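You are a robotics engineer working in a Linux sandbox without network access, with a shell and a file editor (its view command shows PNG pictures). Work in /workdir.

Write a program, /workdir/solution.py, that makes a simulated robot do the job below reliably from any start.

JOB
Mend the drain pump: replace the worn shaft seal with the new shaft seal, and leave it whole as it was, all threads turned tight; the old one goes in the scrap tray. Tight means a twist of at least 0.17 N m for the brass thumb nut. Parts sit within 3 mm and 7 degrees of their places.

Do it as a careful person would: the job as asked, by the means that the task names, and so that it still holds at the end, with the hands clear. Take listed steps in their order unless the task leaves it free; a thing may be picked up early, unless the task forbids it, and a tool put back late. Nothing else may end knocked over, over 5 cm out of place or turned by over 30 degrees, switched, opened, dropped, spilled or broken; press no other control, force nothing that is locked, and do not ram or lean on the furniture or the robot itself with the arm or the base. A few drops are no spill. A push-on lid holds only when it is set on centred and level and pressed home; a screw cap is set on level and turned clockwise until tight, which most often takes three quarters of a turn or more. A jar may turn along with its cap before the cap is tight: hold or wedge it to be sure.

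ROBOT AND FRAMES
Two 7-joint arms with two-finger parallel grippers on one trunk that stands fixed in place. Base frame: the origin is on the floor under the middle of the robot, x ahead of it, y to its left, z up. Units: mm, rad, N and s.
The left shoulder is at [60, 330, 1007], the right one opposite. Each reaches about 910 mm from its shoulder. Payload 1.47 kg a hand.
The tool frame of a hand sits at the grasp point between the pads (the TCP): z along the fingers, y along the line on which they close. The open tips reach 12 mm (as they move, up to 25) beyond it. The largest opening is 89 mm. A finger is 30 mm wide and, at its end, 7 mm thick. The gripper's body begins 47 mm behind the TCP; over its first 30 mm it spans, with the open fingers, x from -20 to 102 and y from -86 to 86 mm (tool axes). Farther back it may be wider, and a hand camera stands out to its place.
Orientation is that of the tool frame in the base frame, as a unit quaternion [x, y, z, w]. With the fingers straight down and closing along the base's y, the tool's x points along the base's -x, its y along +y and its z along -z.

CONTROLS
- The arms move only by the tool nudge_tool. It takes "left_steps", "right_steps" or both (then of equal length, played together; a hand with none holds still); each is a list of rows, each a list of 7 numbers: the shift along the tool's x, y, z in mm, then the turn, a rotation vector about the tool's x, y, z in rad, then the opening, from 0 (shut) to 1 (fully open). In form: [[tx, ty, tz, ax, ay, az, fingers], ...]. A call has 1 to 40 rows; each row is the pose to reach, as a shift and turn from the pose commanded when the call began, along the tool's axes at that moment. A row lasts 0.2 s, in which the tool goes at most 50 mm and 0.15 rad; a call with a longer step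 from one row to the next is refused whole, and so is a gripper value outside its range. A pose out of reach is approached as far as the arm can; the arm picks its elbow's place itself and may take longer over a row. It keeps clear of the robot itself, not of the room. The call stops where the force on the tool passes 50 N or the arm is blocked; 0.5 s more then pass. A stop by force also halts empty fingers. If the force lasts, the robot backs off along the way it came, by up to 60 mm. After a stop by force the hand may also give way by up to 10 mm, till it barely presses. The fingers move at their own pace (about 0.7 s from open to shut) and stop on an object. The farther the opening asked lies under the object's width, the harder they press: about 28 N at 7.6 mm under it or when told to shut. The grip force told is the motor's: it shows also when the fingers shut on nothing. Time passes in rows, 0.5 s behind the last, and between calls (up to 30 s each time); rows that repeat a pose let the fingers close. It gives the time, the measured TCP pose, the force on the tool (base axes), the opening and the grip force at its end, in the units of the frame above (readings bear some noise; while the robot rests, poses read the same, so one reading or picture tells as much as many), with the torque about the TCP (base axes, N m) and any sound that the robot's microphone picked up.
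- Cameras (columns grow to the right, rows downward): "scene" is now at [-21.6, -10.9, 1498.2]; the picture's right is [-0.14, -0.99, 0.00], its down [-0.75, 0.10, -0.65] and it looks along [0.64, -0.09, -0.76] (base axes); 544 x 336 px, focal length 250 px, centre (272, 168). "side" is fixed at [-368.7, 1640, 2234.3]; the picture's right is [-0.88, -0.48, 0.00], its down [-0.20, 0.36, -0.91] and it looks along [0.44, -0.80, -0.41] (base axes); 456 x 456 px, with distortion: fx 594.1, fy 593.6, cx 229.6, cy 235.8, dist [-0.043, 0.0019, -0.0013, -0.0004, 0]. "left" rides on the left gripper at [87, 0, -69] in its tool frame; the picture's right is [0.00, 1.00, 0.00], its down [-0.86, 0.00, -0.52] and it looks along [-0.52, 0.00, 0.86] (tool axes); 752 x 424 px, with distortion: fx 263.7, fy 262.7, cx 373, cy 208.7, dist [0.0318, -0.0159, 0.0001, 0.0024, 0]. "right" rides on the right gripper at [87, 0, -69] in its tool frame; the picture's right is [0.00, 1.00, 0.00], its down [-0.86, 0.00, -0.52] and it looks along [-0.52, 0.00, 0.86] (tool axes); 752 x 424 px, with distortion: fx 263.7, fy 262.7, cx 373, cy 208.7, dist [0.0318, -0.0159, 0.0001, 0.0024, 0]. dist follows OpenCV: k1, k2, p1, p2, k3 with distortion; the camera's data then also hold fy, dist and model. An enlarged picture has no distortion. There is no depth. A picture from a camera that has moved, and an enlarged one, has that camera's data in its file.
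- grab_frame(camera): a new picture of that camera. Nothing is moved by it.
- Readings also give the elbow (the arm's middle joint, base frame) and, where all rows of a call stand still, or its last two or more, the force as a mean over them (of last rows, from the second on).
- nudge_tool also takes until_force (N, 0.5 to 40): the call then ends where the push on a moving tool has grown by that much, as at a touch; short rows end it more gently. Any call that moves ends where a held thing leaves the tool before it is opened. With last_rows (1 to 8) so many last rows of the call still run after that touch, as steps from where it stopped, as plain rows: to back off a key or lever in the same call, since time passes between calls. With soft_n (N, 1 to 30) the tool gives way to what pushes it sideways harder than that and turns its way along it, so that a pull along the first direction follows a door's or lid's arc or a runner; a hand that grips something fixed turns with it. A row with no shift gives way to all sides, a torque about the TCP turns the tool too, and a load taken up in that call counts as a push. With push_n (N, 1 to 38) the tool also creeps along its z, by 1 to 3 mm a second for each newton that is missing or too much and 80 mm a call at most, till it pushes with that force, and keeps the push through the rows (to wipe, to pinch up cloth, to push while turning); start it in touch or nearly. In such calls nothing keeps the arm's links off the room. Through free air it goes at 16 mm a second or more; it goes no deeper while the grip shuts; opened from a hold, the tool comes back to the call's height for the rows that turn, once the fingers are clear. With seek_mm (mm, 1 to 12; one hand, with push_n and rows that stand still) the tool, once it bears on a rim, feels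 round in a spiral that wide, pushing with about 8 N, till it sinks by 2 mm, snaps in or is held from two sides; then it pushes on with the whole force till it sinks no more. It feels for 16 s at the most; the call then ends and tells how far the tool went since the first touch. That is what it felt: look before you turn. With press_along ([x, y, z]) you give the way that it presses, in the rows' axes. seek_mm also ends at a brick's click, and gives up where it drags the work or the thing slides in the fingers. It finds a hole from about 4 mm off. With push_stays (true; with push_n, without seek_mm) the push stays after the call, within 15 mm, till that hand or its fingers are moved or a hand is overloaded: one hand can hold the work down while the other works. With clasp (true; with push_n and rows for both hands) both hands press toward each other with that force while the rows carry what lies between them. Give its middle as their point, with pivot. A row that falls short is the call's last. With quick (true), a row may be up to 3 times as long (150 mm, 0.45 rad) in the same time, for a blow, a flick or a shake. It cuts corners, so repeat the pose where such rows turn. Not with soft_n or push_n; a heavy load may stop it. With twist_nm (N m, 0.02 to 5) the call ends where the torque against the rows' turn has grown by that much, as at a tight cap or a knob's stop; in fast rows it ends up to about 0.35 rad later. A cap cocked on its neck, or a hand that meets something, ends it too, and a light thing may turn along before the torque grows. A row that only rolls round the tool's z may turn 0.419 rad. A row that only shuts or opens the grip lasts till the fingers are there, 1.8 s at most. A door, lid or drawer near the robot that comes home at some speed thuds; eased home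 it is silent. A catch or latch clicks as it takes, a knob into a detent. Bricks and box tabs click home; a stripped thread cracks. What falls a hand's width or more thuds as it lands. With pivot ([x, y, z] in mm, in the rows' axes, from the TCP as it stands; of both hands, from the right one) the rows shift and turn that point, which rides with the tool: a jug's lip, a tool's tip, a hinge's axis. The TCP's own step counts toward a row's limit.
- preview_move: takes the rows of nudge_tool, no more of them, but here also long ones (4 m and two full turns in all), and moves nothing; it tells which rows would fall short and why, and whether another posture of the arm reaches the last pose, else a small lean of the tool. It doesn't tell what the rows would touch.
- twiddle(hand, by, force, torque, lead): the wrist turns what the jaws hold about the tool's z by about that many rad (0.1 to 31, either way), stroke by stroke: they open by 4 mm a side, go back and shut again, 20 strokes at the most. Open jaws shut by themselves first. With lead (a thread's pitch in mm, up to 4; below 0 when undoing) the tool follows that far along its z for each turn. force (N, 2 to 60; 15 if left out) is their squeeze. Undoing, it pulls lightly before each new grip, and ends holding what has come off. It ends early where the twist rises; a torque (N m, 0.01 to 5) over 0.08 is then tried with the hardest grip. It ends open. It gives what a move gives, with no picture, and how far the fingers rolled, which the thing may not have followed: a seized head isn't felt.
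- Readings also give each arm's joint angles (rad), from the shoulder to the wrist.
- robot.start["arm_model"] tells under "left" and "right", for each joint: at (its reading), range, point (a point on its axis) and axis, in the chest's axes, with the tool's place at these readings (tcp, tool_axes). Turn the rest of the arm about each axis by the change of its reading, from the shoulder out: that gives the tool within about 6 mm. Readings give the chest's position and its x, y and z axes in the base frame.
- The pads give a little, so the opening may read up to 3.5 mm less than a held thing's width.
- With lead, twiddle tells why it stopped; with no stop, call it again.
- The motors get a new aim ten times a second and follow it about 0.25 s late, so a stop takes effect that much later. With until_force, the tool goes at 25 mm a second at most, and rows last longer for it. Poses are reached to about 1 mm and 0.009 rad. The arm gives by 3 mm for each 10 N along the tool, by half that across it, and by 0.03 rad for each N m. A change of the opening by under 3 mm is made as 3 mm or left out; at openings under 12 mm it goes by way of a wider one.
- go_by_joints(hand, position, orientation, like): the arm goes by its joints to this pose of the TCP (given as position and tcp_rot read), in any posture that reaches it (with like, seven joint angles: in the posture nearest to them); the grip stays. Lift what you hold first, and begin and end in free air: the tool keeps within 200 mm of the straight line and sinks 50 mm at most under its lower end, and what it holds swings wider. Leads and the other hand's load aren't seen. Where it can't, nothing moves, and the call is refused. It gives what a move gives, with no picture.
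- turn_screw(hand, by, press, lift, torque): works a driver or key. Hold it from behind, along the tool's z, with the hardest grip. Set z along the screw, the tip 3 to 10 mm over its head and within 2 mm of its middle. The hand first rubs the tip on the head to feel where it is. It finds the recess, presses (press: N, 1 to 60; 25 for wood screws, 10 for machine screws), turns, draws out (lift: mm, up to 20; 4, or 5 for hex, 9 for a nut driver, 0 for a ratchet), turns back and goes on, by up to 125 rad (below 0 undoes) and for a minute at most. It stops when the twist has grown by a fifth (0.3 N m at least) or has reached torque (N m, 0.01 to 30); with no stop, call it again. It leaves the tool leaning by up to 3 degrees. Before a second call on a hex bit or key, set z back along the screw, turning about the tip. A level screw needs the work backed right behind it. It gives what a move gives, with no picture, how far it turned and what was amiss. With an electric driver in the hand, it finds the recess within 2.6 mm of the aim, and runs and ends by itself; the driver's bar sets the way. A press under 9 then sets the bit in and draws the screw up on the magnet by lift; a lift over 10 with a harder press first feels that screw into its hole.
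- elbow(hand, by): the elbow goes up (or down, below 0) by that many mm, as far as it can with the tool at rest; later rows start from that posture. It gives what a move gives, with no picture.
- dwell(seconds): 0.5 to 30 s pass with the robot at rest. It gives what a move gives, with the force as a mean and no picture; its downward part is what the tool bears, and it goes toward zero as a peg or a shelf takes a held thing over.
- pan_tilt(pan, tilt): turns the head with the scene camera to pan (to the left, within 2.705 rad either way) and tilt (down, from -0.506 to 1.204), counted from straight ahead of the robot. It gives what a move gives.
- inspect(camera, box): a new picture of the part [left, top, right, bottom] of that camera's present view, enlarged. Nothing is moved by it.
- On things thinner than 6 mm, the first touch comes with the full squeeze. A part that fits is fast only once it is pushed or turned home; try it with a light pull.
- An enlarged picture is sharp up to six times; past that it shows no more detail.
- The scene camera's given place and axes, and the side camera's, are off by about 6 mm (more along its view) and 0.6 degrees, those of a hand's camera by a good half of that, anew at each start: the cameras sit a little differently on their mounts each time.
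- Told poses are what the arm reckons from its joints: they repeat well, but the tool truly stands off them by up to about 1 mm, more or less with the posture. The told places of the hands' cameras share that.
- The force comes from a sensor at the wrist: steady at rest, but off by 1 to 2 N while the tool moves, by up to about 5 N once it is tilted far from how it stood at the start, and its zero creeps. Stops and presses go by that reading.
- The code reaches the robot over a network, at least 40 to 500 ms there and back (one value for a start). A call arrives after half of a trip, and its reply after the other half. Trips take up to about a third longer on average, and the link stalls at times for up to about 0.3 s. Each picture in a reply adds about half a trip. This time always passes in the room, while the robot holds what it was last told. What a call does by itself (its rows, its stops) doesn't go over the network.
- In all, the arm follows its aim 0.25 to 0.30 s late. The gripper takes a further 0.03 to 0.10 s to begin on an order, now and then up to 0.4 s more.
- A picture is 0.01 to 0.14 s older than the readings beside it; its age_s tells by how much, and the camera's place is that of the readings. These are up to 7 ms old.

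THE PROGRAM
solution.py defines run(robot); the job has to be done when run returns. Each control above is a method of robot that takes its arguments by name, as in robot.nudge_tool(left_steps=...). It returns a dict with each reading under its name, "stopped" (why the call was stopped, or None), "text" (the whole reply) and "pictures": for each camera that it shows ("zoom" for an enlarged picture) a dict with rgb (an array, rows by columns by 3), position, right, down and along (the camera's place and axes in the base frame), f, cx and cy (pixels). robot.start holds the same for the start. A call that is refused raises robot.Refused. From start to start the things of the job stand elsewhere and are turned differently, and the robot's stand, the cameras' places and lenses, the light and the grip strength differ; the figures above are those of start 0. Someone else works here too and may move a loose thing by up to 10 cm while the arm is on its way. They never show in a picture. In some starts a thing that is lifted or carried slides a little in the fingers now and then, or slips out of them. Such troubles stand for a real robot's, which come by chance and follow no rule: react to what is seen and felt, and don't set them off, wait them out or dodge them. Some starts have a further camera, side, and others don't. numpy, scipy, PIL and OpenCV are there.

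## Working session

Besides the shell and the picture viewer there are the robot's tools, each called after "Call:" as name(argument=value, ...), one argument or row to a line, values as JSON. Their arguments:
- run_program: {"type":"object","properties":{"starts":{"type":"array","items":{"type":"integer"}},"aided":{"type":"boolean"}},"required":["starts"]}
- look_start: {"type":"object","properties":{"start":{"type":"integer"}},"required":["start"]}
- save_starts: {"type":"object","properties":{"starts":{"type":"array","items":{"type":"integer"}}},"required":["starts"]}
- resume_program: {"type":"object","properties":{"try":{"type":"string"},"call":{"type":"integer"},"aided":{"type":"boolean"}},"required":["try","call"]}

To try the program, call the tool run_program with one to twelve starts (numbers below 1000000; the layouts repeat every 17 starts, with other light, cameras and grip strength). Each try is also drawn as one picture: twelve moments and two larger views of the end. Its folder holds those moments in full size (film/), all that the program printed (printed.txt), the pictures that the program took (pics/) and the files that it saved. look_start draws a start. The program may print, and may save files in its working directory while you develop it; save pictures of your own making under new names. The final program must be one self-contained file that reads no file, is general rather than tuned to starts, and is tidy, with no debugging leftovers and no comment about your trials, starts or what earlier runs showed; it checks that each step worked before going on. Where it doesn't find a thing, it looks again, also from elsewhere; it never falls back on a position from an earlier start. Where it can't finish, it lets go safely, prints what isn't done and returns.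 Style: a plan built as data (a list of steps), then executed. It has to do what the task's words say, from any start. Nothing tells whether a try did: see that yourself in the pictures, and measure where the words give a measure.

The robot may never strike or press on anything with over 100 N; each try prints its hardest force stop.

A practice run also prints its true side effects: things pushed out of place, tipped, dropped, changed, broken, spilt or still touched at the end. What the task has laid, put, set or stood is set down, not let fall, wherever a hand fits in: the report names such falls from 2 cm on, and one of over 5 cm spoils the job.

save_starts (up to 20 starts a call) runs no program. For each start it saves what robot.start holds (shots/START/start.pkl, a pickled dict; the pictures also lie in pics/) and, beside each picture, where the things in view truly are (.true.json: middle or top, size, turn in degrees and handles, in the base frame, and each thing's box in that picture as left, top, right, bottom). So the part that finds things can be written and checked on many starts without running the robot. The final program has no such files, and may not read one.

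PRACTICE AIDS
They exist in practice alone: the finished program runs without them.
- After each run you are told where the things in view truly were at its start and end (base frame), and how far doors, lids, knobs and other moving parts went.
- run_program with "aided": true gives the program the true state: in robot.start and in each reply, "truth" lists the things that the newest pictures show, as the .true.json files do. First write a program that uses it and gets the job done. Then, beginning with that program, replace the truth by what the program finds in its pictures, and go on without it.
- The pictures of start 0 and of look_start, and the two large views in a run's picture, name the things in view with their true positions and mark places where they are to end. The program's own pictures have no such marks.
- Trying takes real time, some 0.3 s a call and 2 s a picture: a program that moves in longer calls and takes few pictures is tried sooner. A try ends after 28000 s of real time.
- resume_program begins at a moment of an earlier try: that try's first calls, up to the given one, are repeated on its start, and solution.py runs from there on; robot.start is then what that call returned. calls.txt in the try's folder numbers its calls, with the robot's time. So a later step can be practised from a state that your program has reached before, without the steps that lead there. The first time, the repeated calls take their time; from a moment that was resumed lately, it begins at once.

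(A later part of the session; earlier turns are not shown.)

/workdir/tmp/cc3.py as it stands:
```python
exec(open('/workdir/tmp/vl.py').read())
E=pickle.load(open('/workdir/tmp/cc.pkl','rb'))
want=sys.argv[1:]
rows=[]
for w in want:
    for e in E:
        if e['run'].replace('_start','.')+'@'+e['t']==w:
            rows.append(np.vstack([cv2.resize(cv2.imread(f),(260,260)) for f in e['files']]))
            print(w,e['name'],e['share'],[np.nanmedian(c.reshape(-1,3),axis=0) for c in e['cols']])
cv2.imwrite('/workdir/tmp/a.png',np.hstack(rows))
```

```bash
cd /workdir && cat src/f_work.py
```

```text
    # ---- handling parts

    def shut_on(self, arm, kind, target, yaw, tilt, widths):
        """Comes down round a part and shuts on it; tells whether the jaws stop in a range of widths."""
        self.hover(arm, target, yaw, tilt, kind.opening + 6 * (arm is self.right))
        arm.travel(target + (kind.slack + 8 + abs(tilt) / 6) * UP)
        arm.zero_force()
        if not arm.shift(target - arm.aim, step=5, until_force=6):
            arm.set_jaws(0)
            if min(widths) - 3.5 < arm.width < max(widths) + 2.5:
                return True
            arm.set_jaws(kind.opening + 6)
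        self.rise(arm)
        return False

    def grip(self, arm, name, place, yaw, tilt):
        """Takes hold of an upright part; tells whether it has it."""
        kind = KINDS[name]
        target = tips_at(place.foot + kind.tips * UP, yaw, tilt, kind.width)
        if self.shut_on(arm, kind, target, yaw, tilt, [kind.width]):
            self.take_up(arm, name, place)
        return arm.load is not None

    def grip_in_place(self, name, yaw, tilt):
        self.last_seen[name] = self.seat_of(name).foot
        if not self.grip(self.left, name, self.seat_of(name), yaw, tilt):
            self.fitted.discard(name)
            raise Trouble(f"the {name} is not between the jaws")
        self.fitted.add(name)

    def take_up(self, arm, name, place):
        foot = arm.rotation.inv().apply(place.foot - arm.position) * [1, 0, 1]
        arm.load = Load(name, KINDS[name], foot, place.yaw - arm.yaw, arm.width)
        self.loose.pop(name, None)

    def release(self, arm):
        kind, arm.load = arm.load.kind, None
        arm.relax()
        arm.set_jaws(kind.opening)
        self.rise(arm)

    def pull(self, arm, limit):
        """Pulls up to a height, hard if the pump is held down; tells whether the hand was held up.
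        Far out, the shoulder is strong enough only with the elbow swung down."""
        if not self.pinned:
            return arm.bear(+1, limit, LIGHT_PULL)
        self.press_on_flange()
        held_up = arm.bear(+1, limit, HARD_PULL)
        if held_up:
            arm.move_elbow(-60)
            self.press_on_flange()
            held_up = arm.bear(+1, limit, HARD_PULL)
            arm.move_elbow(60)
        return held_up

    def draw_up(self, arm, height):
        """Pulls the held part straight up until its foot is at a height; lets go of it if it sticks."""
        name, start, foot = arm.load.name, arm.position[2], arm.carried.foot
        if self.pull(arm, start + height - foot[2]):
            arm.bear(-1, start, 2)
            self.release(arm)
            if gap(foot, self.seat_of(name).foot) < 5:
                self.fitted.add(name)
            raise Trouble(f"the {name} does not come off")
        self.fitted.discard(name)

    def pick(self, arm, name, least_tilt=0):
        """Takes a part from the board."""
        for _ in range(4):
            place = self.find(name, arm)
            stance = self.stance(arm, name, place, least_tilt)
            if stance is None:
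                raise Trouble(f"the {arm.side} hand cannot get at the {name}")
            if self.grip(arm, name, place, *stance):
                return
        raise Trouble(f"the {name} could not be gripped")

    def set_down(self, arm, foot, yaw):
        load = arm.load
        target = foot - facing(yaw, arm.tilt).apply(load.foot)
        self.carry(arm, foot, yaw)
        if arm.aim[2] > target[2] + load.kind.slack + 10:
            arm.travel(target + (load.kind.slack + 4) * UP)
        arm.zero_force()
        if not arm.feel_down(target[2] - 12, 2.5) or arm.position[2] > target[2] + load.kind.slack + 1:
            raise Trouble(f"the {load.name} found no footing")
        self.loose[load.name] = Place(foot, yaw + load.yaw)
        self.release(arm)

    def park(self, arm):
        """Leaves the part in a hand on the board."""
        name = arm.load.name
        if name not in PARKING:
            self.unpin()
        yaw = self.home_yaw if arm is self.left else arm.outward(self.pump.point(HAND_OVER_X))
        self.set_down(arm, *self.free_spot(arm, name, [[(yaw, arm.tilt)]]))

    def best_hold(self, arm, name, pose):
        """The best way to take a part as it lies: the yaw, the tilt, and its waist in the tool frame."""
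        kind, bulk, options = KINDS[name], self.bulk(name), []
        waist, floor = kind.along(pose, kind.waist), min(self.board, kind.underside(pose) + 2)
        flanged = kind.girth > kind.width / 2 + 2
        for yaw, tilt in product(bearing(pose.axis) + np.arange(0, 360, 15), STEEP_TILTS):
            rotation, twist = facing(yaw, tilt), abs(wrap(yaw - arm.outward(waist)))
            axis = rotation.inv().apply(pose.axis)
            askew = min(abs(axis[1]), np.hypot(axis[0], axis[2]))
            if twist > 150 or (abs(axis[1]) > 0.15 and not kind.small) or (flanged and axis[2] > -0.99):
                continue
            cost = righting(axis)[1].lean / 10 + 6 * askew + (abs(tilt) + twist / 2) / 50
            for aside, depth in product((-8, 0, 8), (3,) if flanged else (3, 7)):
                held = np.array([aside, 0, tip_length(kind.width) - depth])
                if waist[2] - tip_sag(tilt, depth, aside) > floor + 1:
                    room = self.room_at(arm, kind, waist - rotation.apply(held), rotation, bulk)
                    if room > 0.3:
                        options.append((cost + 1.5 * max(0, 6 - room) + (abs(aside) - depth) / 4, yaw, tilt, held))
        if not options:
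            raise Trouble(f"the {name} lies where the fingers cannot get at it")
        return min(options, key=lambda option: option[0])[1:]

    def stand_up(self, name, pose):
        """Takes a part as it lies, turns it as far toward upright as the hand can, and sets it on the board."""
        kind, arm = KINDS[name], self.handy(pose.middle)
        yaw, tilt, held = self.best_hold(arm, name, pose)
        end_tilt, landed = righting(facing(yaw, tilt).inv().apply(pose.axis))
        again, across = [], 0.0
        if landed.lean > 25:
            again, across = [STEEP_TILTS[0], STEEP_TILTS[-1]], wrap(bearing(landed.axis), 180)
        yaws = arm.outward(self.pump.point(HAND_OVER_X)) + np.array([0, 45, -45])
        spot, end_yaw = self.free_spot(arm, name, [[(y - across, end_tilt), *product([y], again)] for y in yaws])
        target = kind.along(pose, kind.waist) - facing(yaw, tilt).apply(held)
        widths = [kind.height, np.hypot(kind.width, kind.height)] if kind.small else [kind.width]
        if not self.shut_on(arm, kind, target, yaw, tilt, widths):
            return
        sag = max(tip_sag(end_tilt, tip_length(kind.width) - held[2], held[0]),
                  kind.along(landed, kind.waist)[2] - kind.underside(landed))
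        arm.load = Load(name, kind, held - sag * facing(0, end_tilt).inv().apply(UP), 0.0, arm.width)
        if gap(pose.middle, self.pump.foot) < 56 + kind.girth:
            self.draw_up(arm, self.board + STUD_TOP + kind.girth)
        top = max(self.clear_height(kind) + 10, arm.aim[2])
        arm.reaches(at_height(arm.aim, top))
        arm.travel(at_height(spot - facing(end_yaw, end_tilt).apply(arm.load.foot), top), end_yaw, end_tilt)
        self.set_down(arm, spot, end_yaw)
        del self.loose[name]

    def bring(self, name, tilt, yaw):
        """Fetches a part and holds it, true in the fingers, over its seat."""
        kind, arm = KINDS[name], self.left
        place = self.loose.get(name) or self.find(name)
        if self.stance(arm, name, place, tilt, tilt) is None:
            self.pick(self.right, name)
            self.park(self.right)
        for tries_left in (2, 1, 0):
            self.pick(arm, name, tilt)
            if kind.period:
                yaw = self.home_yaw + wrap(self.pump.yaw - arm.load.yaw - self.home_yaw, kind.period)
            self.carry(arm, self.seat_of(name).foot, yaw)
            if not tries_left or self.sits_true(arm):
                return
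            self.park(arm)

    def offer(self, name):
        """Lowers the held part onto its shaft or studs, feeling round if it is caught on top."""
        kind, arm = KINDS[name], self.left
        mouth = at_height(self.seat_of(name).foot, self.board + kind.mouth) - arm.aim_rotation.apply(arm.load.foot)
        arm.travel(mouth + 8 * UP)
        arm.zero_force()
        offsets = [np.zeros(3)] + [1.3 * heading(a) for a in (0, 180, 60, 240, 120, 300)]
        for offset in offsets + [2.6 * heading(a) for a in range(0, 360, 45)]:
            if not arm.reaches(mouth + offset + 3 * UP):
                break
            arm.feel_down(mouth[2] - 6, 12 if kind.straddle else 6)
            if arm.position[2] < mouth[2] - 2.5:
                return
            arm.relax()
        raise Trouble(f"the {name} does not go on")

    def proudness(self, name):
        """How far the held part's foot stands above its seat."""
        return self.left.carried.foot[2] - self.seat_of(name).foot[2]

    def lean(self, point, top, opening, margin=10):
        """The least tilt with which the left hand works at a point of the pump, up to a height."""
        for tilt in TILTS:
            tcp = at_height(tips_at(point, self.home_yaw, tilt, opening), top)
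            if self.left.spare_reach(tcp, facing(self.home_yaw, tilt)) > margin:
                return tilt
        raise Trouble("the pump is out of reach")

    def touch_top(self, top, above, below, opening, force, stance=None):
        """Brings the finger tips down on something; gives how far over the expected top they stopped."""
        arm = self.left
        yaw, tilt = stance or (self.home_yaw, self.lean(top, self.clear_height(), opening, 3))
        target = tips_at(top, yaw, tilt, opening)
        self.hover(arm, target, yaw, tilt, opening)
        arm.travel(target + above * UP)
        arm.zero_force()
        if not arm.feel_down(target[2] - below, force):
            raise Trouble("the finger tips met nothing")
        return arm.position[2] - target[2]

    def pin(self):
        """The right hand holds the pump down by the front of its flange."""
        if self.pinned:
            return
        arm, yaw, tilt = self.right, self.pump.yaw + 15, -35
        rotation = facing(yaw, tilt)
        contact = self.pump.point(z=FLANGE_TOP) - 60 * heading(yaw)
        target = contact - rotation.apply([15, 0, tip_length(0)])
        self.rise(self.left)
        if gap(self.left.position, self.pump.foot) < 120:
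            self.hover(self.left, self.pump.point(*PARKING["cover"]), self.home_yaw, 0)
        self.rest(arm)
        arm.set_jaws(0)
        arm.repose(target + rotation.apply([0, 0, -140]), yaw, tilt, HOLDING_POSTURE)
        self.pinned = True
        arm.travel(target + rotation.apply([0, 0, -4]) + 6 * UP)
        arm.zero_force()
        if not arm.feel_down(target[2] - 6, 3):
            raise Trouble("the right hand did not find the flange")

    def press_on_flange(self):
        if not self.right.bear(-1, self.right.position[2] - 6, HOLD_DOWN):
            raise Trouble("the right hand is off the flange")

    def unpin(self):
        if self.pinned:
            arm, self.pinned = self.right, False
            arm.bear(+1, arm.position[2] + 4, LIGHT_PULL)
            arm.resync()
            arm.reaches(arm.aim + arm.aim_rotation.apply([0, 0, -110]) + 100 * heading(self.pump.yaw - 90))
            self.rest(arm)

    # ---- nuts

    def nut_stroke(self, name):
        """The tilt and half stroke with which the left hand reaches round a nut."""
        arm, seat = self.left, self.seat_of(name).foot
        for tilt, half in STROKES:
            yaws = arm.outward(seat) + np.array([-half, half])
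            if all(arm.spare_reach(tips_at(seat + 32 * UP, yaw, tilt, NUT.width), facing(yaw, tilt)) > 6
                   for yaw in yaws):
                return tilt, half
        raise Trouble(f"the {name} is out of reach")

    def nut_angle(self, name):
        arm = self.left
        return arm.roll if abs(arm.tilt) < 2 else wrap(arm.yaw - arm.outward(self.seat_of(name).foot))

    def swing(self, name, angle, jaws, rise=0.0, step=23.0, then=None, **options):
        """Turns the hand about a nut's axis; gives the angle made and whether a twist stopped it."""
        arm, before = self.left, self.nut_angle(name)
        if abs(arm.tilt) < 2:
            rows = arm.swing_rows(angle, None, jaws, rise, step)
        else:
            rows = arm.swing_rows(angle, self.seat_of(name).foot, jaws, rise, min(step, 20))
            options["quick"] = step > 8
        stopped = arm.send(rows + ([] if then is None else [(*rows[-1][:2], then)]), **options)
        if stopped and "torque" not in stopped:
            raise Trouble(f"turning the {name} was stopped: {stopped}")
        return self.nut_angle(name) - before, bool(stopped)

    def leave_nut(self, name, tilt, angle, lift, then=None):
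        """Lets go of a nut that stands lift above its seat, and swings round it to an angle."""
        arm = self.left
        arm.load = None
        tips = self.seat_of(name).foot + (NUT.tips + lift) * UP
        arm.travel(tips_at(tips, arm.yaw, tilt, NUT.width), tilt=tilt, jaws=NUT.opening)
        self.swing(name, angle - self.nut_angle(name), NUT.opening, then=then)

    def regrip_nut(self, name, tilt, angle, lift):
        self.leave_nut(name, tilt, angle, lift, then=NUT.width - 12)
        if abs(self.left.width - NUT.width) > 3:
            raise Trouble(f"the {name} is not between the jaws")

    def grip_nut(self, name):
        self.locate_pump()
        tilt, half = self.nut_stroke(name)
        self.grip_in_place(name, self.left.outward(self.seat_of(name).foot), tilt)
        self.left.load = None
        return tilt, half

    # ---- the steps of the plan

    def get_ready(self):
        self.straighten(self.right)
        self.straighten(self.left)

    def find_pump(self):
        for x, y in FIRST_LOOKS:
            middle = np.array([x, y, np.median(BENCH_HEIGHTS)])
            place, share = spot_pump(self.look_over(self.left, middle), middle, BENCH_HEIGHTS)
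            if share > 0.33:
                self.pump = place
                return
        raise Trouble("the pump is not to be seen")

    def measure_pump(self):
        """Calibrates the left camera on the pump, and takes the pump's height by touch."""
        arm, views = self.left, []
        arm.mount = np.zeros(6)
        position = self.pump.point(z=185) + 20 * heading(arm.outward(self.pump.foot))
        for turn in (-90, 0, 90):
            yaw = self.home_yaw + turn
            self.hover(arm, self.within_reach(arm, position, facing(yaw)), yaw, 0, FULL_OPENING)
            views.append(arm.zoom(self.pump.foot, 100, PUMP_TOP))
        mount, place, share = calibrate(views, self.pump)
        if share < 0.33 or abs(place.yaw - self.pump.yaw) > 4:
            self.find_pump()
            raise Trouble("the pictures of the pump do not agree")
        arm.mount, self.pump = mount, place
        error = self.touch_top(self.pump.point(z=PUMP_TOP), 25, 25, 16, 3)
        self.pump.foot[2] += error
        arm.mount[:3] += views[0].axes @ (error * UP)
        arm.relax()
        self.rise(arm)

    def survey(self):
        """Calibrates the right camera on the pump, and finds the tray and the new seal."""
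        view = self.look_over(self.right, self.pump.point(-10, -60))
        guess = search(view, WHOLE_PUMP, self.pump.foot, 20, [self.pump.yaw])[0]
        seen, share = fit(view, WHOLE_PUMP, guess, turns=True, rises=True)
        if share > 0.25:
            self.right.mount[:3] += view.axes @ (self.pump.foot - seen.foot)
        self.locate_tray()
        self.find("new seal", self.right)

    def unscrew(self, name):
        arm = self.left
        if name not in self.fitted:
            self.recover(name)
        if name not in self.fitted:
            return
        tilt, half = self.grip_nut(name)
        turns = tried = 0.0
        while turns < 14:
            self.regrip_nut(name, tilt, -half, min(turns * PITCH, 6))
            turns += self.swing(name, 2 * half, arm.jaws)[0] / 360
            if turns - tried > 0.55 and turns > 3:
                tried, height = turns, arm.position[2]
                arm.shift(5 * UP, still=2)
                if arm.position[2] - height > 2.2 and arm.force[2] - arm.tare[2] > -3:
                    break
        else:
            raise Trouble(f"the {name} does not come off")
        foot = arm.position + arm.rotation.apply([0, 0, tip_length(NUT.width)])
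        self.take_up(arm, name, Place(foot - (NUT.tips + tip_sag(tilt)) * UP))
        self.fitted.remove(name)
        arm.shift(10 * UP)
        self.swing(name, -self.nut_angle(name), arm.jaws)
        self.park(arm)

    def take_off(self, name):
        kind, arm = KINDS[name], self.left
        if name not in self.fitted:
            self.recover(name)
        if name not in self.fitted:
            return
        if not kind.straddle:
            self.unpin()
        self.locate_pump()
        if kind.straddle and not self.pinned:
            self.pin()
            self.locate_pump()
        self.grip_in_place(name, self.home_yaw, self.lean(self.seat_of(name).foot, self.clear_height(kind), kind.width))
        self.draw_up(arm, self.board + kind.mouth + 4)
        self.park(arm)

    def recover(self, name):
        """After a slip on the way from the pump: the part lies loose, or else it is back where it was."""
        try:
            self.find(name)
        except Missing:
            self.fitted.add(name)

    def is_scrapped(self, name):
        self.locate_tray()
        if not self.confirm(name):
            middle = self.seek(name).middle
            if self.in_tray(middle):
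                self.loose[name] = Place(at_height(middle, self.board + TRAY_FLOOR))
        return name in self.loose and self.in_tray(self.loose[name].foot)

    def scrap(self, name):
        if self.is_scrapped(name):
            return
        floor = Place(self.tray.point(z=TRAY_FLOOR))
        arm = self.left if self.stance(self.left, name, floor, 0, 0) else self.right
        stance = self.stance(arm, name, floor)
        if stance is None:
            raise Trouble("the scrap tray is out of reach")
        self.pick(arm, name, stance[1])
        self.set_down(arm, floor.foot, (self.stance(arm, name, floor, arm.tilt, arm.tilt) or stance)[0])
        if not self.is_scrapped(name):
            raise Trouble(f"the {name} is not in the tray")

    def put_on(self, name):
        kind, arm = KINDS[name], self.left
        self.locate_pump()
        seat, proud = self.seat_of(name), kind.mouth - kind.seat
        arm.heard.clear()
        if name not in self.fitted:
            self.bring(name, self.lean(seat.foot, self.clear_height(kind), kind.width), self.home_yaw)
            self.offer(name)
            arm.feel_down(arm.position[2] - self.proudness(name) - 4, 18 if kind.straddle else 6)
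            proud = self.proudness(name)
            if proud > 2 and not kind.straddle:
                raise Trouble(f"the {name} does not go down")
            self.fitted.add(name)
            self.release(arm)
        if kind.straddle:
            self.press_home(name, max(proud, 0))

    def press_home(self, name, proud):
        """Presses a push fit with the finger tips, as hard as it needs, and checks its height."""
        kind, arm = KINDS[name], self.left
        proud = self.touch_top(self.seat_of(name).point(z=kind.height), proud + 10, 5, kind.straddle, 22)
        home = arm.position[2] - proud
        for force in (29, 36):
            if arm.position[2] - home > 0.8 or (name == "cap" and not arm.heard):
                arm.bear(-1, home - 5, force)
        proud = arm.position[2] - home
        arm.relax()
        self.rise(arm)
        if proud > 2:
            raise Trouble(f"the {name} stands {proud:.1f} mm proud")

    def screw_on(self, name):
        """Starts a nut and runs it down until it is snug."""
        arm = self.left
        if name in self.fitted:
            self.unscrew(name)
        self.locate_pump()
        tilt, half = self.nut_stroke(name)
        seat = self.seat_of(name)
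        self.bring(name, tilt, arm.outward(seat.foot))
        tilt = round(arm.tilt)
        arm.travel(at_height(arm.aim, arm.aim[2] - self.proudness(name) + 22))
        self.swing(name, half - self.nut_angle(name), arm.jaws)
        self.offer(name)
        arm.feel_down(arm.position[2] - self.proudness(name), 3)
        lift, turns = min(self.proudness(name), 7), 0.0
        self.fitted.add(name)
        while turns < 9:
            angle, snug = self.swing(name, -2 * half, arm.jaws, rise=-1.5 * (turns > 0), twist_nm=SEATED_TWIST)
            turns += max(-angle / 360, 0.1)
            if snug and turns > 4.5:
                break
            self.regrip_nut(name, tilt, half, max(lift - turns * PITCH, 0))
        self.leave_nut(name, tilt, 0, 0)
        proud = self.touch_top(seat.point(z=NUT.height), 12, 6, 12, 3, (arm.outward(seat.foot), tilt))
        arm.relax()
        self.rise(arm)
        if proud > 2.5:
            raise Trouble(f"the {name} has not run down its stud")

    def tighten(self, name):
        """Turns a nut on in short steps, reading at rest what twist it stands up to."""
        arm = self.left
        tilt, half = self.grip_nut(name)
        half, twists = min(half, 48), [0.0, 0.0]
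        steps = int(2 * half / TIGHTENING_STEP)
        for count in range(32):
            if count % steps == 0:
                self.regrip_nut(name, tilt, half, 0)
            self.swing(name, -TIGHTENING_STEP, 0, step=4)
            twists = sorted([*twists, arm.twist_about(self.seat_of(name).foot)])[-2:]
            if twists[0] >= FULL_TWIST:
                break
        self.leave_nut(name, tilt, 0, 0)
        self.rise(arm)
        if twists[0] < LEAST_TWIST:
            raise Trouble(f"the {name} is not tight")
        print(f"The {name} stands up to a twist of {twists[0]:.2f} N m.")

    def finish(self):
        self.locate_pump()
        self.stand_clear()

    def stand_clear(self):
        self.make_safe()
        self.rest(self.left)
        self.rest(self.right)

    def make_safe(self):
        """Leaves both hands empty and above the work."""
        for arm in (self.left, self.right):
            if arm is self.right:
                self.unpin()
            if arm.load:
                arm.relax()
                if gap(arm.carried.foot, self.seat_of(arm.load.name).foot) < 10:
                    self.draw_up(arm, self.board + arm.load.kind.mouth + arm.load.kind.slack)
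                self.park(arm)
            elif self.pump and arm.position[2] < self.clear_height() - 3:
                arm.relax()
                arm.set_jaws(min(arm.width + 10, FULL_OPENING))
                self.rise(arm)


PLAN = [
    (Job.get_ready,),
    (Job.find_pump,),
    (Job.measure_pump,),
    (Job.survey,),
    *[(Job.unscrew, nut) for nut in STUDS],
    *[(Job.take_off, part) for part in ("cover", "cap", "impeller", "back plate", "worn seal")],
    (Job.scrap, "worn seal"),
    *[(Job.put_on, part) for part in ("new seal", "back plate", "impeller", "cap", "cover")],
    *[(Job.screw_on, nut) for nut in STUDS],
    *[(Job.tighten, nut) for nut in STUDS],
    (Job.finish,),
]
ATTEMPTS = 6


def describe(step):
    return " ".join([step[0].__name__.replace("_", " "), *step[1:]])


def attempt(job, action, *arguments):
    """Runs an action; tells whether it worked."""
    try:
        action(job, *arguments)
        return True
    except (Trouble, job.robot.Refused) as trouble:
        print(f"{describe((action, *arguments))}: {trouble}")
        return False


def carry_out(job, step):
    """Tries a step a few times, with empty hands each time; tells whether it was done."""
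    for _ in range(ATTEMPTS):
        if attempt(job, *step):
            return True
        if not any(attempt(job, Job.make_safe) for _ in range(3)):
            break
    return False


def run(robot):
    job = Job(robot)
    for number, step in enumerate(PLAN):
        if not carry_out(job, step):
            attempt(job, Job.stand_clear)
            print("Not done: " + "; ".join(describe(left_over) for left_over in PLAN[number:]))
            return
    print("The pump is mended.")
```

```bash
cd /workdir && for r in 027_start15 023_start17; do grep -v "#\|TRUTH\|unpin" runs/$r/log.txt | sed -n '/STEP survey/,/STEP unscrew/p' | cut -c1-200 | head -24; echo; done; python3 tmp/cc3.py 027.15@53.5 023.17@65.2 022.12@1527.3 023.17@550.8; python3 - <<'EOF'
import pickle,numpy as np
E=pickle.load(open('/workdir/tmp/cc.pkl','rb'))
L=[(e['share'],round(float(np.degrees(np.arccos(e['pose'][1][2])))),e['tilt'],round(e['err']),e['run']+'@'+e['t']) for e in E if e['name']=='new seal' and e['err']<12]
print(sorted(L)[:14]); print([x for x in L if abs(x[1]-x[2])>20])
EOF
```

```text
   41.6 STEP survey call 25
   48.0 < fit survey from Place([713.91  80.1  740.  ],0.10) by [ 0.42 -0.03 -0.51] -0.41 share 0.44
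   50.0 < spot_tray [695.21 -89.94 740.  ] 260 = (Place([ 704.04 -113.79  740.  ],82.87),1.01)
   50.0 > find new seal right
   50.0 > seek new seal
   53.5 < sightings - [695.21 -89.94 740.  ] = ([ 598.04 -189.71  751.36],[658.69  55.39 817.58],[654.02  30.63 873.97],..4)
   53.5 > examine new seal [ 598.04 -189.71  751.36]
   60.5 < sightings - [ 598.04 -189.71  751.36] = ([ 599.64 -186.27  757.5 ])
   60.5 < spot_pose - [ 598.04 -189.71  751.36] = (Pose([ 595.99 -189.39  745.08],lean 164 to -143),0.61)
   60.5 < spot_pose - [ 599.64 -186.27  757.5 ] = (Pose([ 596.87 -187.29  747.02],lean 9 to -29),0.60)
   60.5 < examine new seal [ 598.04 -189.71  751.36] = Pose([ 595.99 -189.39  745.08],lean 164 to -143)
   60.5 < seek new seal = Pose([ 595.99 -189.39  745.08],lean 164 to -143)
   60.5 > stand_up new seal Pose([ 595.99 -189.39  745.08],lean 164 to -143)
   60.5 < best_hold right new seal Pose([ 595.99 -189.39  745.08],lean 164 to -143) = (52.01,-20,[ 0.    0.   21.95])
   60.5 < free_spot right new seal (((222.43,60.00),(218.26,-30),(218.26,60)),((267.43,60.00),(263.26,-30),(263.26,60)),((177.43,60.00),(173.26,-30),(173.26,60))) = ([560.05  -0.27 740.  ],267.43)
   84.4 > set_down right [560.05  -0.27 740.  ] 267.43
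   96.5 > seek new seal
  113.6 < sightings - [560.46  -0.75 740.  ] = ([559.44  -4.78 761.38],[652.91  53.45 818.93],[ 480.09 -484.51  747.84])
  113.6 > examine new seal [559.44  -4.78 761.38]
  124.1 < sightings - [559.44  -4.78 761.38] = ([562.09  -2.75 765.23],[499.49  55.36 706.1 ])
  124.1 < spot_pose - [559.44  -4.78 761.38] = (Pose([560.26  -3.41 753.9 ],lean 90 to -92),0.87)
  124.1 < spot_pose - [562.09  -2.75 765.23] = (Pose([560.25  -3.42 753.88],lean 90 to -92),0.88)
  124.1 < examine new seal [559.44  -4.78 761.38] = Pose([560.25  -3.42 753.88],lean 90 to -92)
  124.1 < seek new seal = Pose([560.25  -3.42 753.88],lean 90 to -92)

   46.6 STEP survey call 25
   54.9 < fit survey from Place([669.29  33.47 740.1 ],26.84) by [-0.3  -0.59  0.44] -1.30 share 0.36
   57.4 < spot_tray [ 726.18 -122.25  740.1 ] 260 = (Place([ 529.41 -122.06  740.1 ],140.06),0.54)
   59.8 < spot_tray [ 628.13 -194.27  740.1 ] 260 = (Place([ 522.27 -131.36  740.1 ],139.95),1.04)
   59.8 > find new seal right
   59.8 > seek new seal
   65.2 < sightings - [ 726.18 -122.25  740.1 ] = ([713.16 -73.91 755.07],[676.93 -59.51 830.32],[632.76 -53.31 904.65],..5)
   65.2 > examine new seal [713.16 -73.91 755.07]
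   73.5 < sightings - [713.16 -73.91 755.07] = ([707.29 -78.85 730.33],[552.97 -35.99  81.21])
   73.5 < spot_pose - [713.16 -73.91 755.07] = (Pose([714.4  -78.72 744.12],lean 166 to -179),0.64)
   73.5 < spot_pose - [707.29 -78.85 730.33] = (Pose([713.87 -78.78 741.79],lean 166 to -175),0.60)
   73.5 < examine new seal [713.16 -73.91 755.07] = Pose([714.4  -78.72 744.12],lean 166 to -179)
   73.5 < seek new seal = Pose([714.4  -78.72 744.12],lean 166 to -179)
   73.5 > stand_up new seal Pose([714.4  -78.72 744.12],lean 166 to -179)
   73.5 < best_hold right new seal Pose([714.4  -78.72 744.12],lean 166 to -179) = (-148.59,60,[-8.    0.   21.95])
   73.5 < free_spot right new seal (((219.57,-30.00),(212.29,-30),(212.29,60)),((264.57,-30.00),(257.29,-30),(257.29,60)),((174.57,-30.00),(167.29,-30),(167.29,60))) = ([451.86  54.48 740.1 ],219.57)
   97.1 > set_down right [451.86  54.48 740.1 ] 219.57
  111.3 > seek new seal
  120.2 < sightings - [452.45  54.27 740.1 ] = ()
  125.3 < sightings - [456.59 144.81 740.1 ] = ()
  134.2 < sightings - [551.39 -42.57 740.1 ] = ([627.81  -3.12 750.58],[612.15  15.26 814.64],[418.09 228.25 676.79])
  142.1 < sightings - [572.7  181.14 740.1 ] = ()
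  147.7 < sightings - [384.47 265.22 740.1 ] = ()
  154.0 < sightings - [720.83  65.56 740.1 ] = ([ 638.44   88.63 1205.72])

027.15@53.5 new seal 0.61 [array([0.83, 0.98, 1.34], dtype=float32), array([1.1 , 1.31, 1.79], dtype=float32)]
023.17@65.2 new seal 0.64 [array([1.03, 1.23, 1.68], dtype=float32), array([0.92, 0.93, 0.97], dtype=float32)]
022.12@1527.3 new seal 0.61 [array([0.86, 1.04, 1.41], dtype=float32), array([0.93, 1.1 , 1.46], dtype=float32)]
023.17@550.8 new seal 0.6 [array([0.93, 1.1 , 1.49], dtype=float32), array([0.96, 1.11, 1.46], dtype=float32)]
[(0.61, 164, 0.0, 4, '027_start15@53.5'), (0.64, 166, 0.0, 7, '023_start17@65.2'), (0.69, 82, 90.0, 5, '022_start12@328.5'), (0.7, 82, 90.0, 5, '022_start12@316.5'), (0.72, 82, 90.0, 7, '022_start12@220.3'), (0.72, 92, 90.0, 3, '022_start12@297.1'), (0.73, 2, 0.0, 3, '021_start0@48.1'), (0.73, 3, 0.0, 1, '023_start28@57.2'), (0.73, 11, 0.0, 2, '030_start8@48.9'), (0.74, 92, 90.0, 4, '022_start12@277.6'), (0.75, 12, 0.0, 2, '021_start2@47.1'), (0.75, 82, 90.0, 5, '022_start12@208.5'), (0.75, 89, 90.0, 4, '022_start12@122.8'), (0.75, 174, 180.0, 2, '022_start3@200.2')]
[(0.64, 166, 0.0, 7, '023_start17@65.2'), (0.61, 164, 0.0, 4, '027_start15@53.5')]
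```

View /workdir/tmp/a.png

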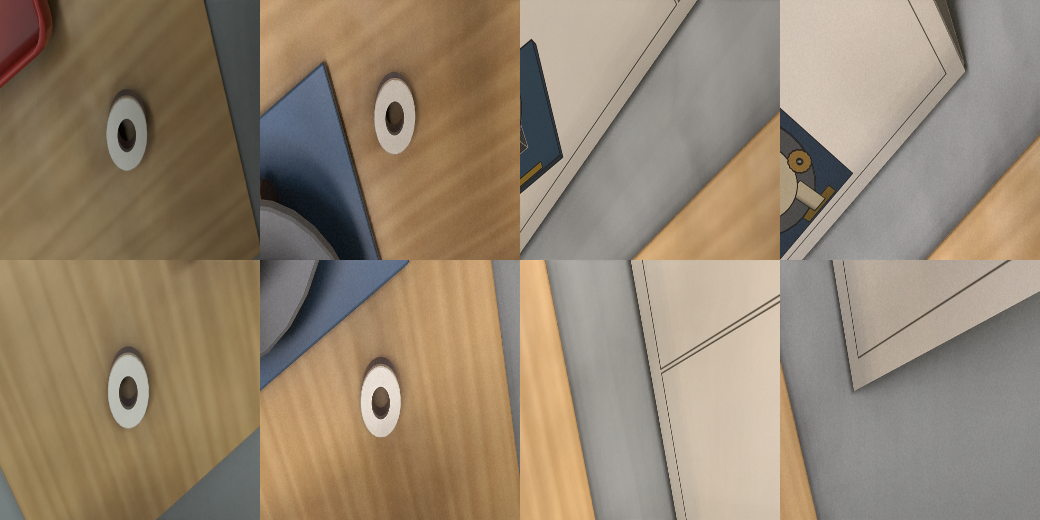

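```bash
cd /workdir && cat src/d_arm.py | sed -n 1,285p; cat tmp/ed.py build.sh
```

```text
# ---------------------------------------------------------------- one arm

DOWN = Rotation.from_quat([0, 1, 0, 0])
FULL_OPENING = 88.8
POSTURES = {"left": [0.65, -0.35, -0.25, 2.0, -0.1, 1.45, 0.0],
            "right": [1.0, -0.4, -0.35, 2.0, -0.1, 1.5, 0.0]}
HOLDING_POSTURE = [1.3, 0.5, -0.6, 1.9, 0.0, 0.35, -2.6]   # the right arm's, when it holds the pump down
WRIST_BEHIND, WRIST_ASIDE, ARM_LENGTH = 247.0, 76.0, 648.8
ROLL_LIMIT = 163.0
STEEP_TILTS = range(-30, 61, 10)   # all that the hand can tilt close to the board
STIFFNESS = 1.5   # N per mm that the aim lies past a contact


def facing(yaw, tilt=0.0):
    """Fingers down. The camera is on the far side at yaw 180; tilt swings the fingers toward it."""
    return spun(yaw) * DOWN * Rotation.from_euler("y", tilt, degrees=True)


def tip_length(opening):
    return float(np.interp(opening, [0, 10, 25, 40, 60, 89], [24.3, 25, 25, 23.9, 21.2, 12.2]))


def tip_sag(tilt, depth=0.0, aside=0.0):
    """How far the fingers' lowest corner is under a point depth inside their tips and aside from their middle."""
    cosine, sine, _ = heading(tilt)
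    return 15 * abs(sine) + depth * cosine + aside * sine


def tips_at(point, yaw, tilt, opening):
    """The TCP that puts the finger tips over a point, their lowest corner at its height."""
    return point + tip_sag(tilt) * UP - facing(yaw, tilt).apply([0, 0, tip_length(opening)])


def righting(axis):
    """For a part's axis in the tool frame: the tilt that stands it up best, and how it then lies."""
    tilt = np.clip(np.degrees(np.arctan2(axis[0], -axis[2])), STEEP_TILTS[0], STEEP_TILTS[-1])
    return tilt, Pose(np.zeros(3), facing(0, tilt).apply(axis))


def hand_shape(opening):
    """Points on the underside of the gripper, in its tool frame."""
    half, tip = opening / 2, tip_length(opening)
    finger = [(half, tip), (half + 8, tip), (half + 15, tip - 15), (half + 24, -10), (half + 40, -35)]
    points = [(x, s * y, z) for x in (-15, 0, 15) for s in (-1, 1) for y, z in finger]
    for z, back in ((-47, -20), (-77, -48)):
        points += [(x, y, z) for x in np.linspace(back, 104, 7) for y in np.linspace(-half - 42, half + 42, 7)]
    return np.array(points + list(product((-55, 55), (-55, 0, 55), (-130, -190, -250))), float)


@dataclass
class Load:
    """A part in a hand: its foot in the tool frame, its turn from the hand's yaw, and the jaws' width."""
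    name: str
    kind: Kind
    foot: np.ndarray
    yaw: float
    width: float


class Arm:
    """Moves one hand. Rows count from the commanded pose, so that pose (the aim) is tracked here."""

    def __init__(self, robot, side, latest, last_seen):
        self.robot, self.side, self.latest, self.last_seen = robot, side, latest, last_seen
        self.shoulder = np.add(latest["chest position"], robot.start["arm_model"][side]["point"][0])
        self.mount = np.zeros(6)
        self.jaws = min(self.width, FULL_OPENING)
        self.load = None
        self.tare = np.zeros(3)
        self.heard = []
        self.resync()

    def reading(self, name):
        return self.latest[f"{self.side}_{name}"]

    @property
    def position(self):
        return np.array(self.reading("position"), float)

    @property
    def rotation(self):
        return Rotation.from_quat(self.reading("tcp_rot"))

    @property
    def width(self):
        return self.reading("grip_width")

    @property
    def force(self):
        return np.array(self.latest.get(f"{self.side}_mean force", self.reading("contact_force")), float)

    @property
    def roll(self):
        """The wrist's angle from the middle of its range, anticlockwise from above."""
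        return np.degrees(self.reading("joint angles")[6]) * (1 if self.side == "left" else -1)

    @property
    def contorted(self):
        """The upper arm has swivelled round, which cuts the arm's reach."""
        return abs(self.reading("joint angles")[2]) > 1.0

    @property
    def yaw(self):
        return bearing(self.aim_rotation.apply([0, 1, 0])) - 90

    @property
    def tilt(self):
        return float(np.degrees(np.arcsin(self.aim_rotation.apply(UP) @ heading(self.yaw + 180))))

    @property
    def carried(self):
        """Where the held part is."""
        return Place(self.position + self.rotation.apply(self.load.foot), self.yaw + self.load.yaw)

    def twist_about(self, point):
        """The torque on the hand about the upright through a point, in N m."""
        return self.reading("ft_torque")[2] + np.cross(self.position - point, self.force - self.tare)[2] / 1000

    def outward(self, point):
        """The yaw that puts the camera on the side away from the shoulder."""
        return bearing(point - self.shoulder) + 180

    def spare_reach(self, position, rotation):
        along = rotation.apply(UP)
        wrist = position - WRIST_BEHIND * along - self.shoulder
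        return ARM_LENGTH - np.hypot(wrist @ along, np.linalg.norm(np.cross(wrist, along)) - WRIST_ASIDE)

    def resync(self):
        self.aim, self.aim_rotation, self.doubt = self.position, self.rotation, 0.15

    def call(self, control, **arguments):
        reply = getattr(self.robot, control)(**arguments)
        if f"{self.side}_position" in reply:
            self.latest.clear()
            self.latest.update(reply)
        self.heard += [line for line in reply["text"].splitlines() if line.startswith("heard")]
        return reply

    def send(self, rows, **options):
        """Plays rows of (shift, turn, opening); gives why they were stopped, if they were."""
        steps = [[*map(float, shift), *map(float, turn), min(1.0, float(jaws) / FULL_OPENING)]
                 for shift, turn, jaws in rows]
        stopped = self.call("nudge_tool", **{f"{self.side}_steps": steps}, **options)["stopped"]
        shift, turn, self.jaws = rows[-1]
        path = self.aim_rotation.apply(shift)
        if not stopped:
            self.aim, self.aim_rotation = self.aim + path, self.aim_rotation * Rotation.from_rotvec(turn)
        elif "row's line" in stopped and path.any():
            self.aim = self.aim + path * ((self.position - self.aim) @ path) / (path @ path)
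        else:
            self.resync()
        if self.load:
            self.last_seen[self.load.name] = self.carried.foot
            if self.width < self.load.width - 5 or "left the tool" in (stopped or ""):
                name, self.load = self.load.name, None
                raise Trouble(f"the {name} slipped out of the fingers")
        return stopped

    def shift(self, by, step=40.0, still=1, **options):
        """A straight move without turning."""
        count = max(1, int(np.ceil(np.linalg.norm(by) / step)))
        by = self.aim_rotation.inv().apply(by)
        rows = [(by * min(i / count, 1), np.zeros(3), self.jaws) for i in range(1, count + still + 1)]
        return self.send(rows, **options)

    def set_jaws(self, opening):
        self.send([(np.zeros(3), np.zeros(3), opening)] * 3)

    def swing_rows(self, angle, axis, jaws, rise=0.0, step=23.0):
        """Rows that turn the hand about an upright axis, or roll it if axis is None."""
        back = self.aim_rotation.inv()
        upright = -UP if axis is None else back.apply(UP)
        lever = np.zeros(3) if axis is None else at_height(self.aim - axis, 0)
        count = max(1, int(np.ceil(abs(angle) / step)))
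        return [(back.apply(spun(a).apply(lever) - lever) + rise * upright, np.radians(a) * upright, jaws)
                for a in np.linspace(0, angle, count + 1)[0 if rise else 1:]]

    def turn_to(self, yaw, position):
        """The turn that gives a yaw at a position and keeps the wrist within its range."""
        turn = wrap(yaw - self.yaw)
        roll_now = self.roll + wrap(self.yaw - self.outward(self.aim) - self.roll)
        roll_then = wrap(yaw - self.outward(position))
        return turn + 360 * round((roll_then - roll_now - turn) / 360)

    def travel(self, position, yaw=None, tilt=None, jaws=None):
        if not self.reaches(position, yaw, tilt, jaws):
            raise Trouble(f"the {self.side} hand cannot get to {np.round(position)}")

    def reaches(self, position, yaw=None, tilt=None, jaws=None):
        """Goes straight through free air to a pose; tells whether it got there."""
        tilt = self.tilt if tilt is None else tilt
        jaws = self.jaws if jaws is None or self.load else jaws
        keep_roll = yaw is None
        yaw = self.yaw if keep_roll else yaw
        for _ in range(4):
            turn = wrap(yaw - self.yaw) if keep_roll else self.turn_to(yaw, position)
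            if abs(turn) > 90 and abs(self.tilt) < 1 and not self.load:
                self.send(self.swing_rows(turn - np.sign(turn) * 45, None, self.jaws))
                turn = wrap(yaw - self.yaw)
            self.glide(position, turn, tilt, jaws)
            miss, twist = self.position - self.aim, self.rotation * self.aim_rotation.inv()
            if np.linalg.norm(self.position - position) < 1.7 and twist.magnitude() < 0.025:
                gain = self.doubt / (self.doubt + 0.12)
                self.aim = self.aim + gain * miss
                self.aim_rotation = Rotation.from_rotvec(gain * twist.as_rotvec()) * self.aim_rotation
                self.doubt *= 1 - gain
                return True
            self.resync()
        return False

    def repose(self, position, yaw, tilt, posture):
        """Goes by the joints to a pose, in the posture nearest to a given one."""
        self.call("go_by_joints", hand=self.side, position=position.tolist(),
                  orientation=facing(yaw, tilt).as_quat().tolist(), like=posture)
        self.resync()
        self.travel(position, yaw, tilt)

    def glide(self, position, turn, tilt, jaws):
        start, yaw, lean = self.aim, self.yaw, self.tilt
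        length = np.linalg.norm(position - start)
        count = int(np.ceil(max(1, length / 40, np.hypot(turn, tilt - lean) / 7.5)))
        poses = [(start + s * (position - start), facing(yaw + s * turn, lean + s * (tilt - lean)))
                 for s in np.linspace(0, 1, count + 1)[1:]]
        poses.append(poses[-1])
        self.doubt += 0.004 + (0.002 * length) ** 2
        for first in range(0, len(poses), 22):
            back = self.aim_rotation.inv()
            stopped = self.send([(back.apply(p - self.aim), (back * r).as_rotvec(), jaws)
                                 for p, r in poses[first:first + 22]])
            if stopped:
                raise Trouble(f"the {self.side} hand was stopped on its way: {stopped}")

    def zero_force(self):
        self.shift(np.zeros(3), still=2)
        self.tare = self.force

    def bear(self, way, limit, force):
        """Pushes down (way -1) or pulls up (+1), giving way sideways, until the TCP
        passes the height limit or meets the force. Tells whether it was held up."""
        for _ in range(45):
            felt = self.force - self.tare
            missing = force + way * felt[2]
            if missing < 1:
                return True
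            if way * (self.position[2] - limit) >= 0:
                return False
            aside = np.clip(0.35 * felt[:2], -1.5, 1.5)
            if self.shift(np.array([*aside, way * np.clip(missing / STIFFNESS, 1, 4.5)]), still=2):
                break
        return True

    def feel_down(self, limit, force):
        """Sinks gently to a touch, then bears on with a force. Tells whether it met that force."""
        depth = self.aim[2] - limit
        if depth > 0 and self.shift(-depth * UP, step=max(2.5, depth / 38), still=0, until_force=3):
            self.shift(-1.5 * UP, still=2)
        return self.bear(-1, limit + 1, force)

    def relax(self):
        """Takes the load off the hand where it stands."""
        self.shift(self.position - self.aim, step=10, still=2)

    def move_elbow(self, by):
        self.relax()
        self.call("elbow", hand=self.side, by=by)
        self.resync()

    def grab(self):
        picture = self.call("grab_frame", camera=self.side)["pictures"][self.side]
        return View(picture, self.position, self.mount)

    def zoom(self, foot, radius, height):
        """An enlarged picture of an upright cylinder of space."""
        wide = self.grab()
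        rows, columns = wide.rgb.shape[:2]
        u, v = wide.pixels(foot + outline_of(ring(radius, 0), ring(min(radius, 72), height))[:, :3])
        top = np.clip(min(v.min(), v.mean() - 60), 0, rows - 120)
        left = np.clip(min(u.min(), u.mean() - 60), 0, columns - 120)
        box = [left, top, np.clip(u.max(), left + 120, columns), np.clip(v.max(), top + 120, rows)]
        picture = self.call("inspect", camera=self.side, box=[int(edge) for edge in box])["pictures"]["zoom"]
        view = View({**picture, "rgb": cv2.GaussianBlur(picture["rgb"], (0, 0), 0.7)}, self.position, self.mount)
        view.wood = wide.wood
        return view

def sub(f,a,b):
    f='/workdir/src/'+f
    s=open(f).read(); assert s.count(a)==1,(f,a,s.count(a)); open(f,'w').write(s.replace(a,b))
#!/bin/bash
# ./build.sh [dev]
cd /workdir; cat src/a_head.py src/b_kit.py src/c_see.py src/d_arm.py src/e_job.py src/f_work.py > solution.py
[ "$1" = dev ] && cat src/z_dev.py >> solution.py
python3 -m py_compile solution.py; wc -l solution.py
```

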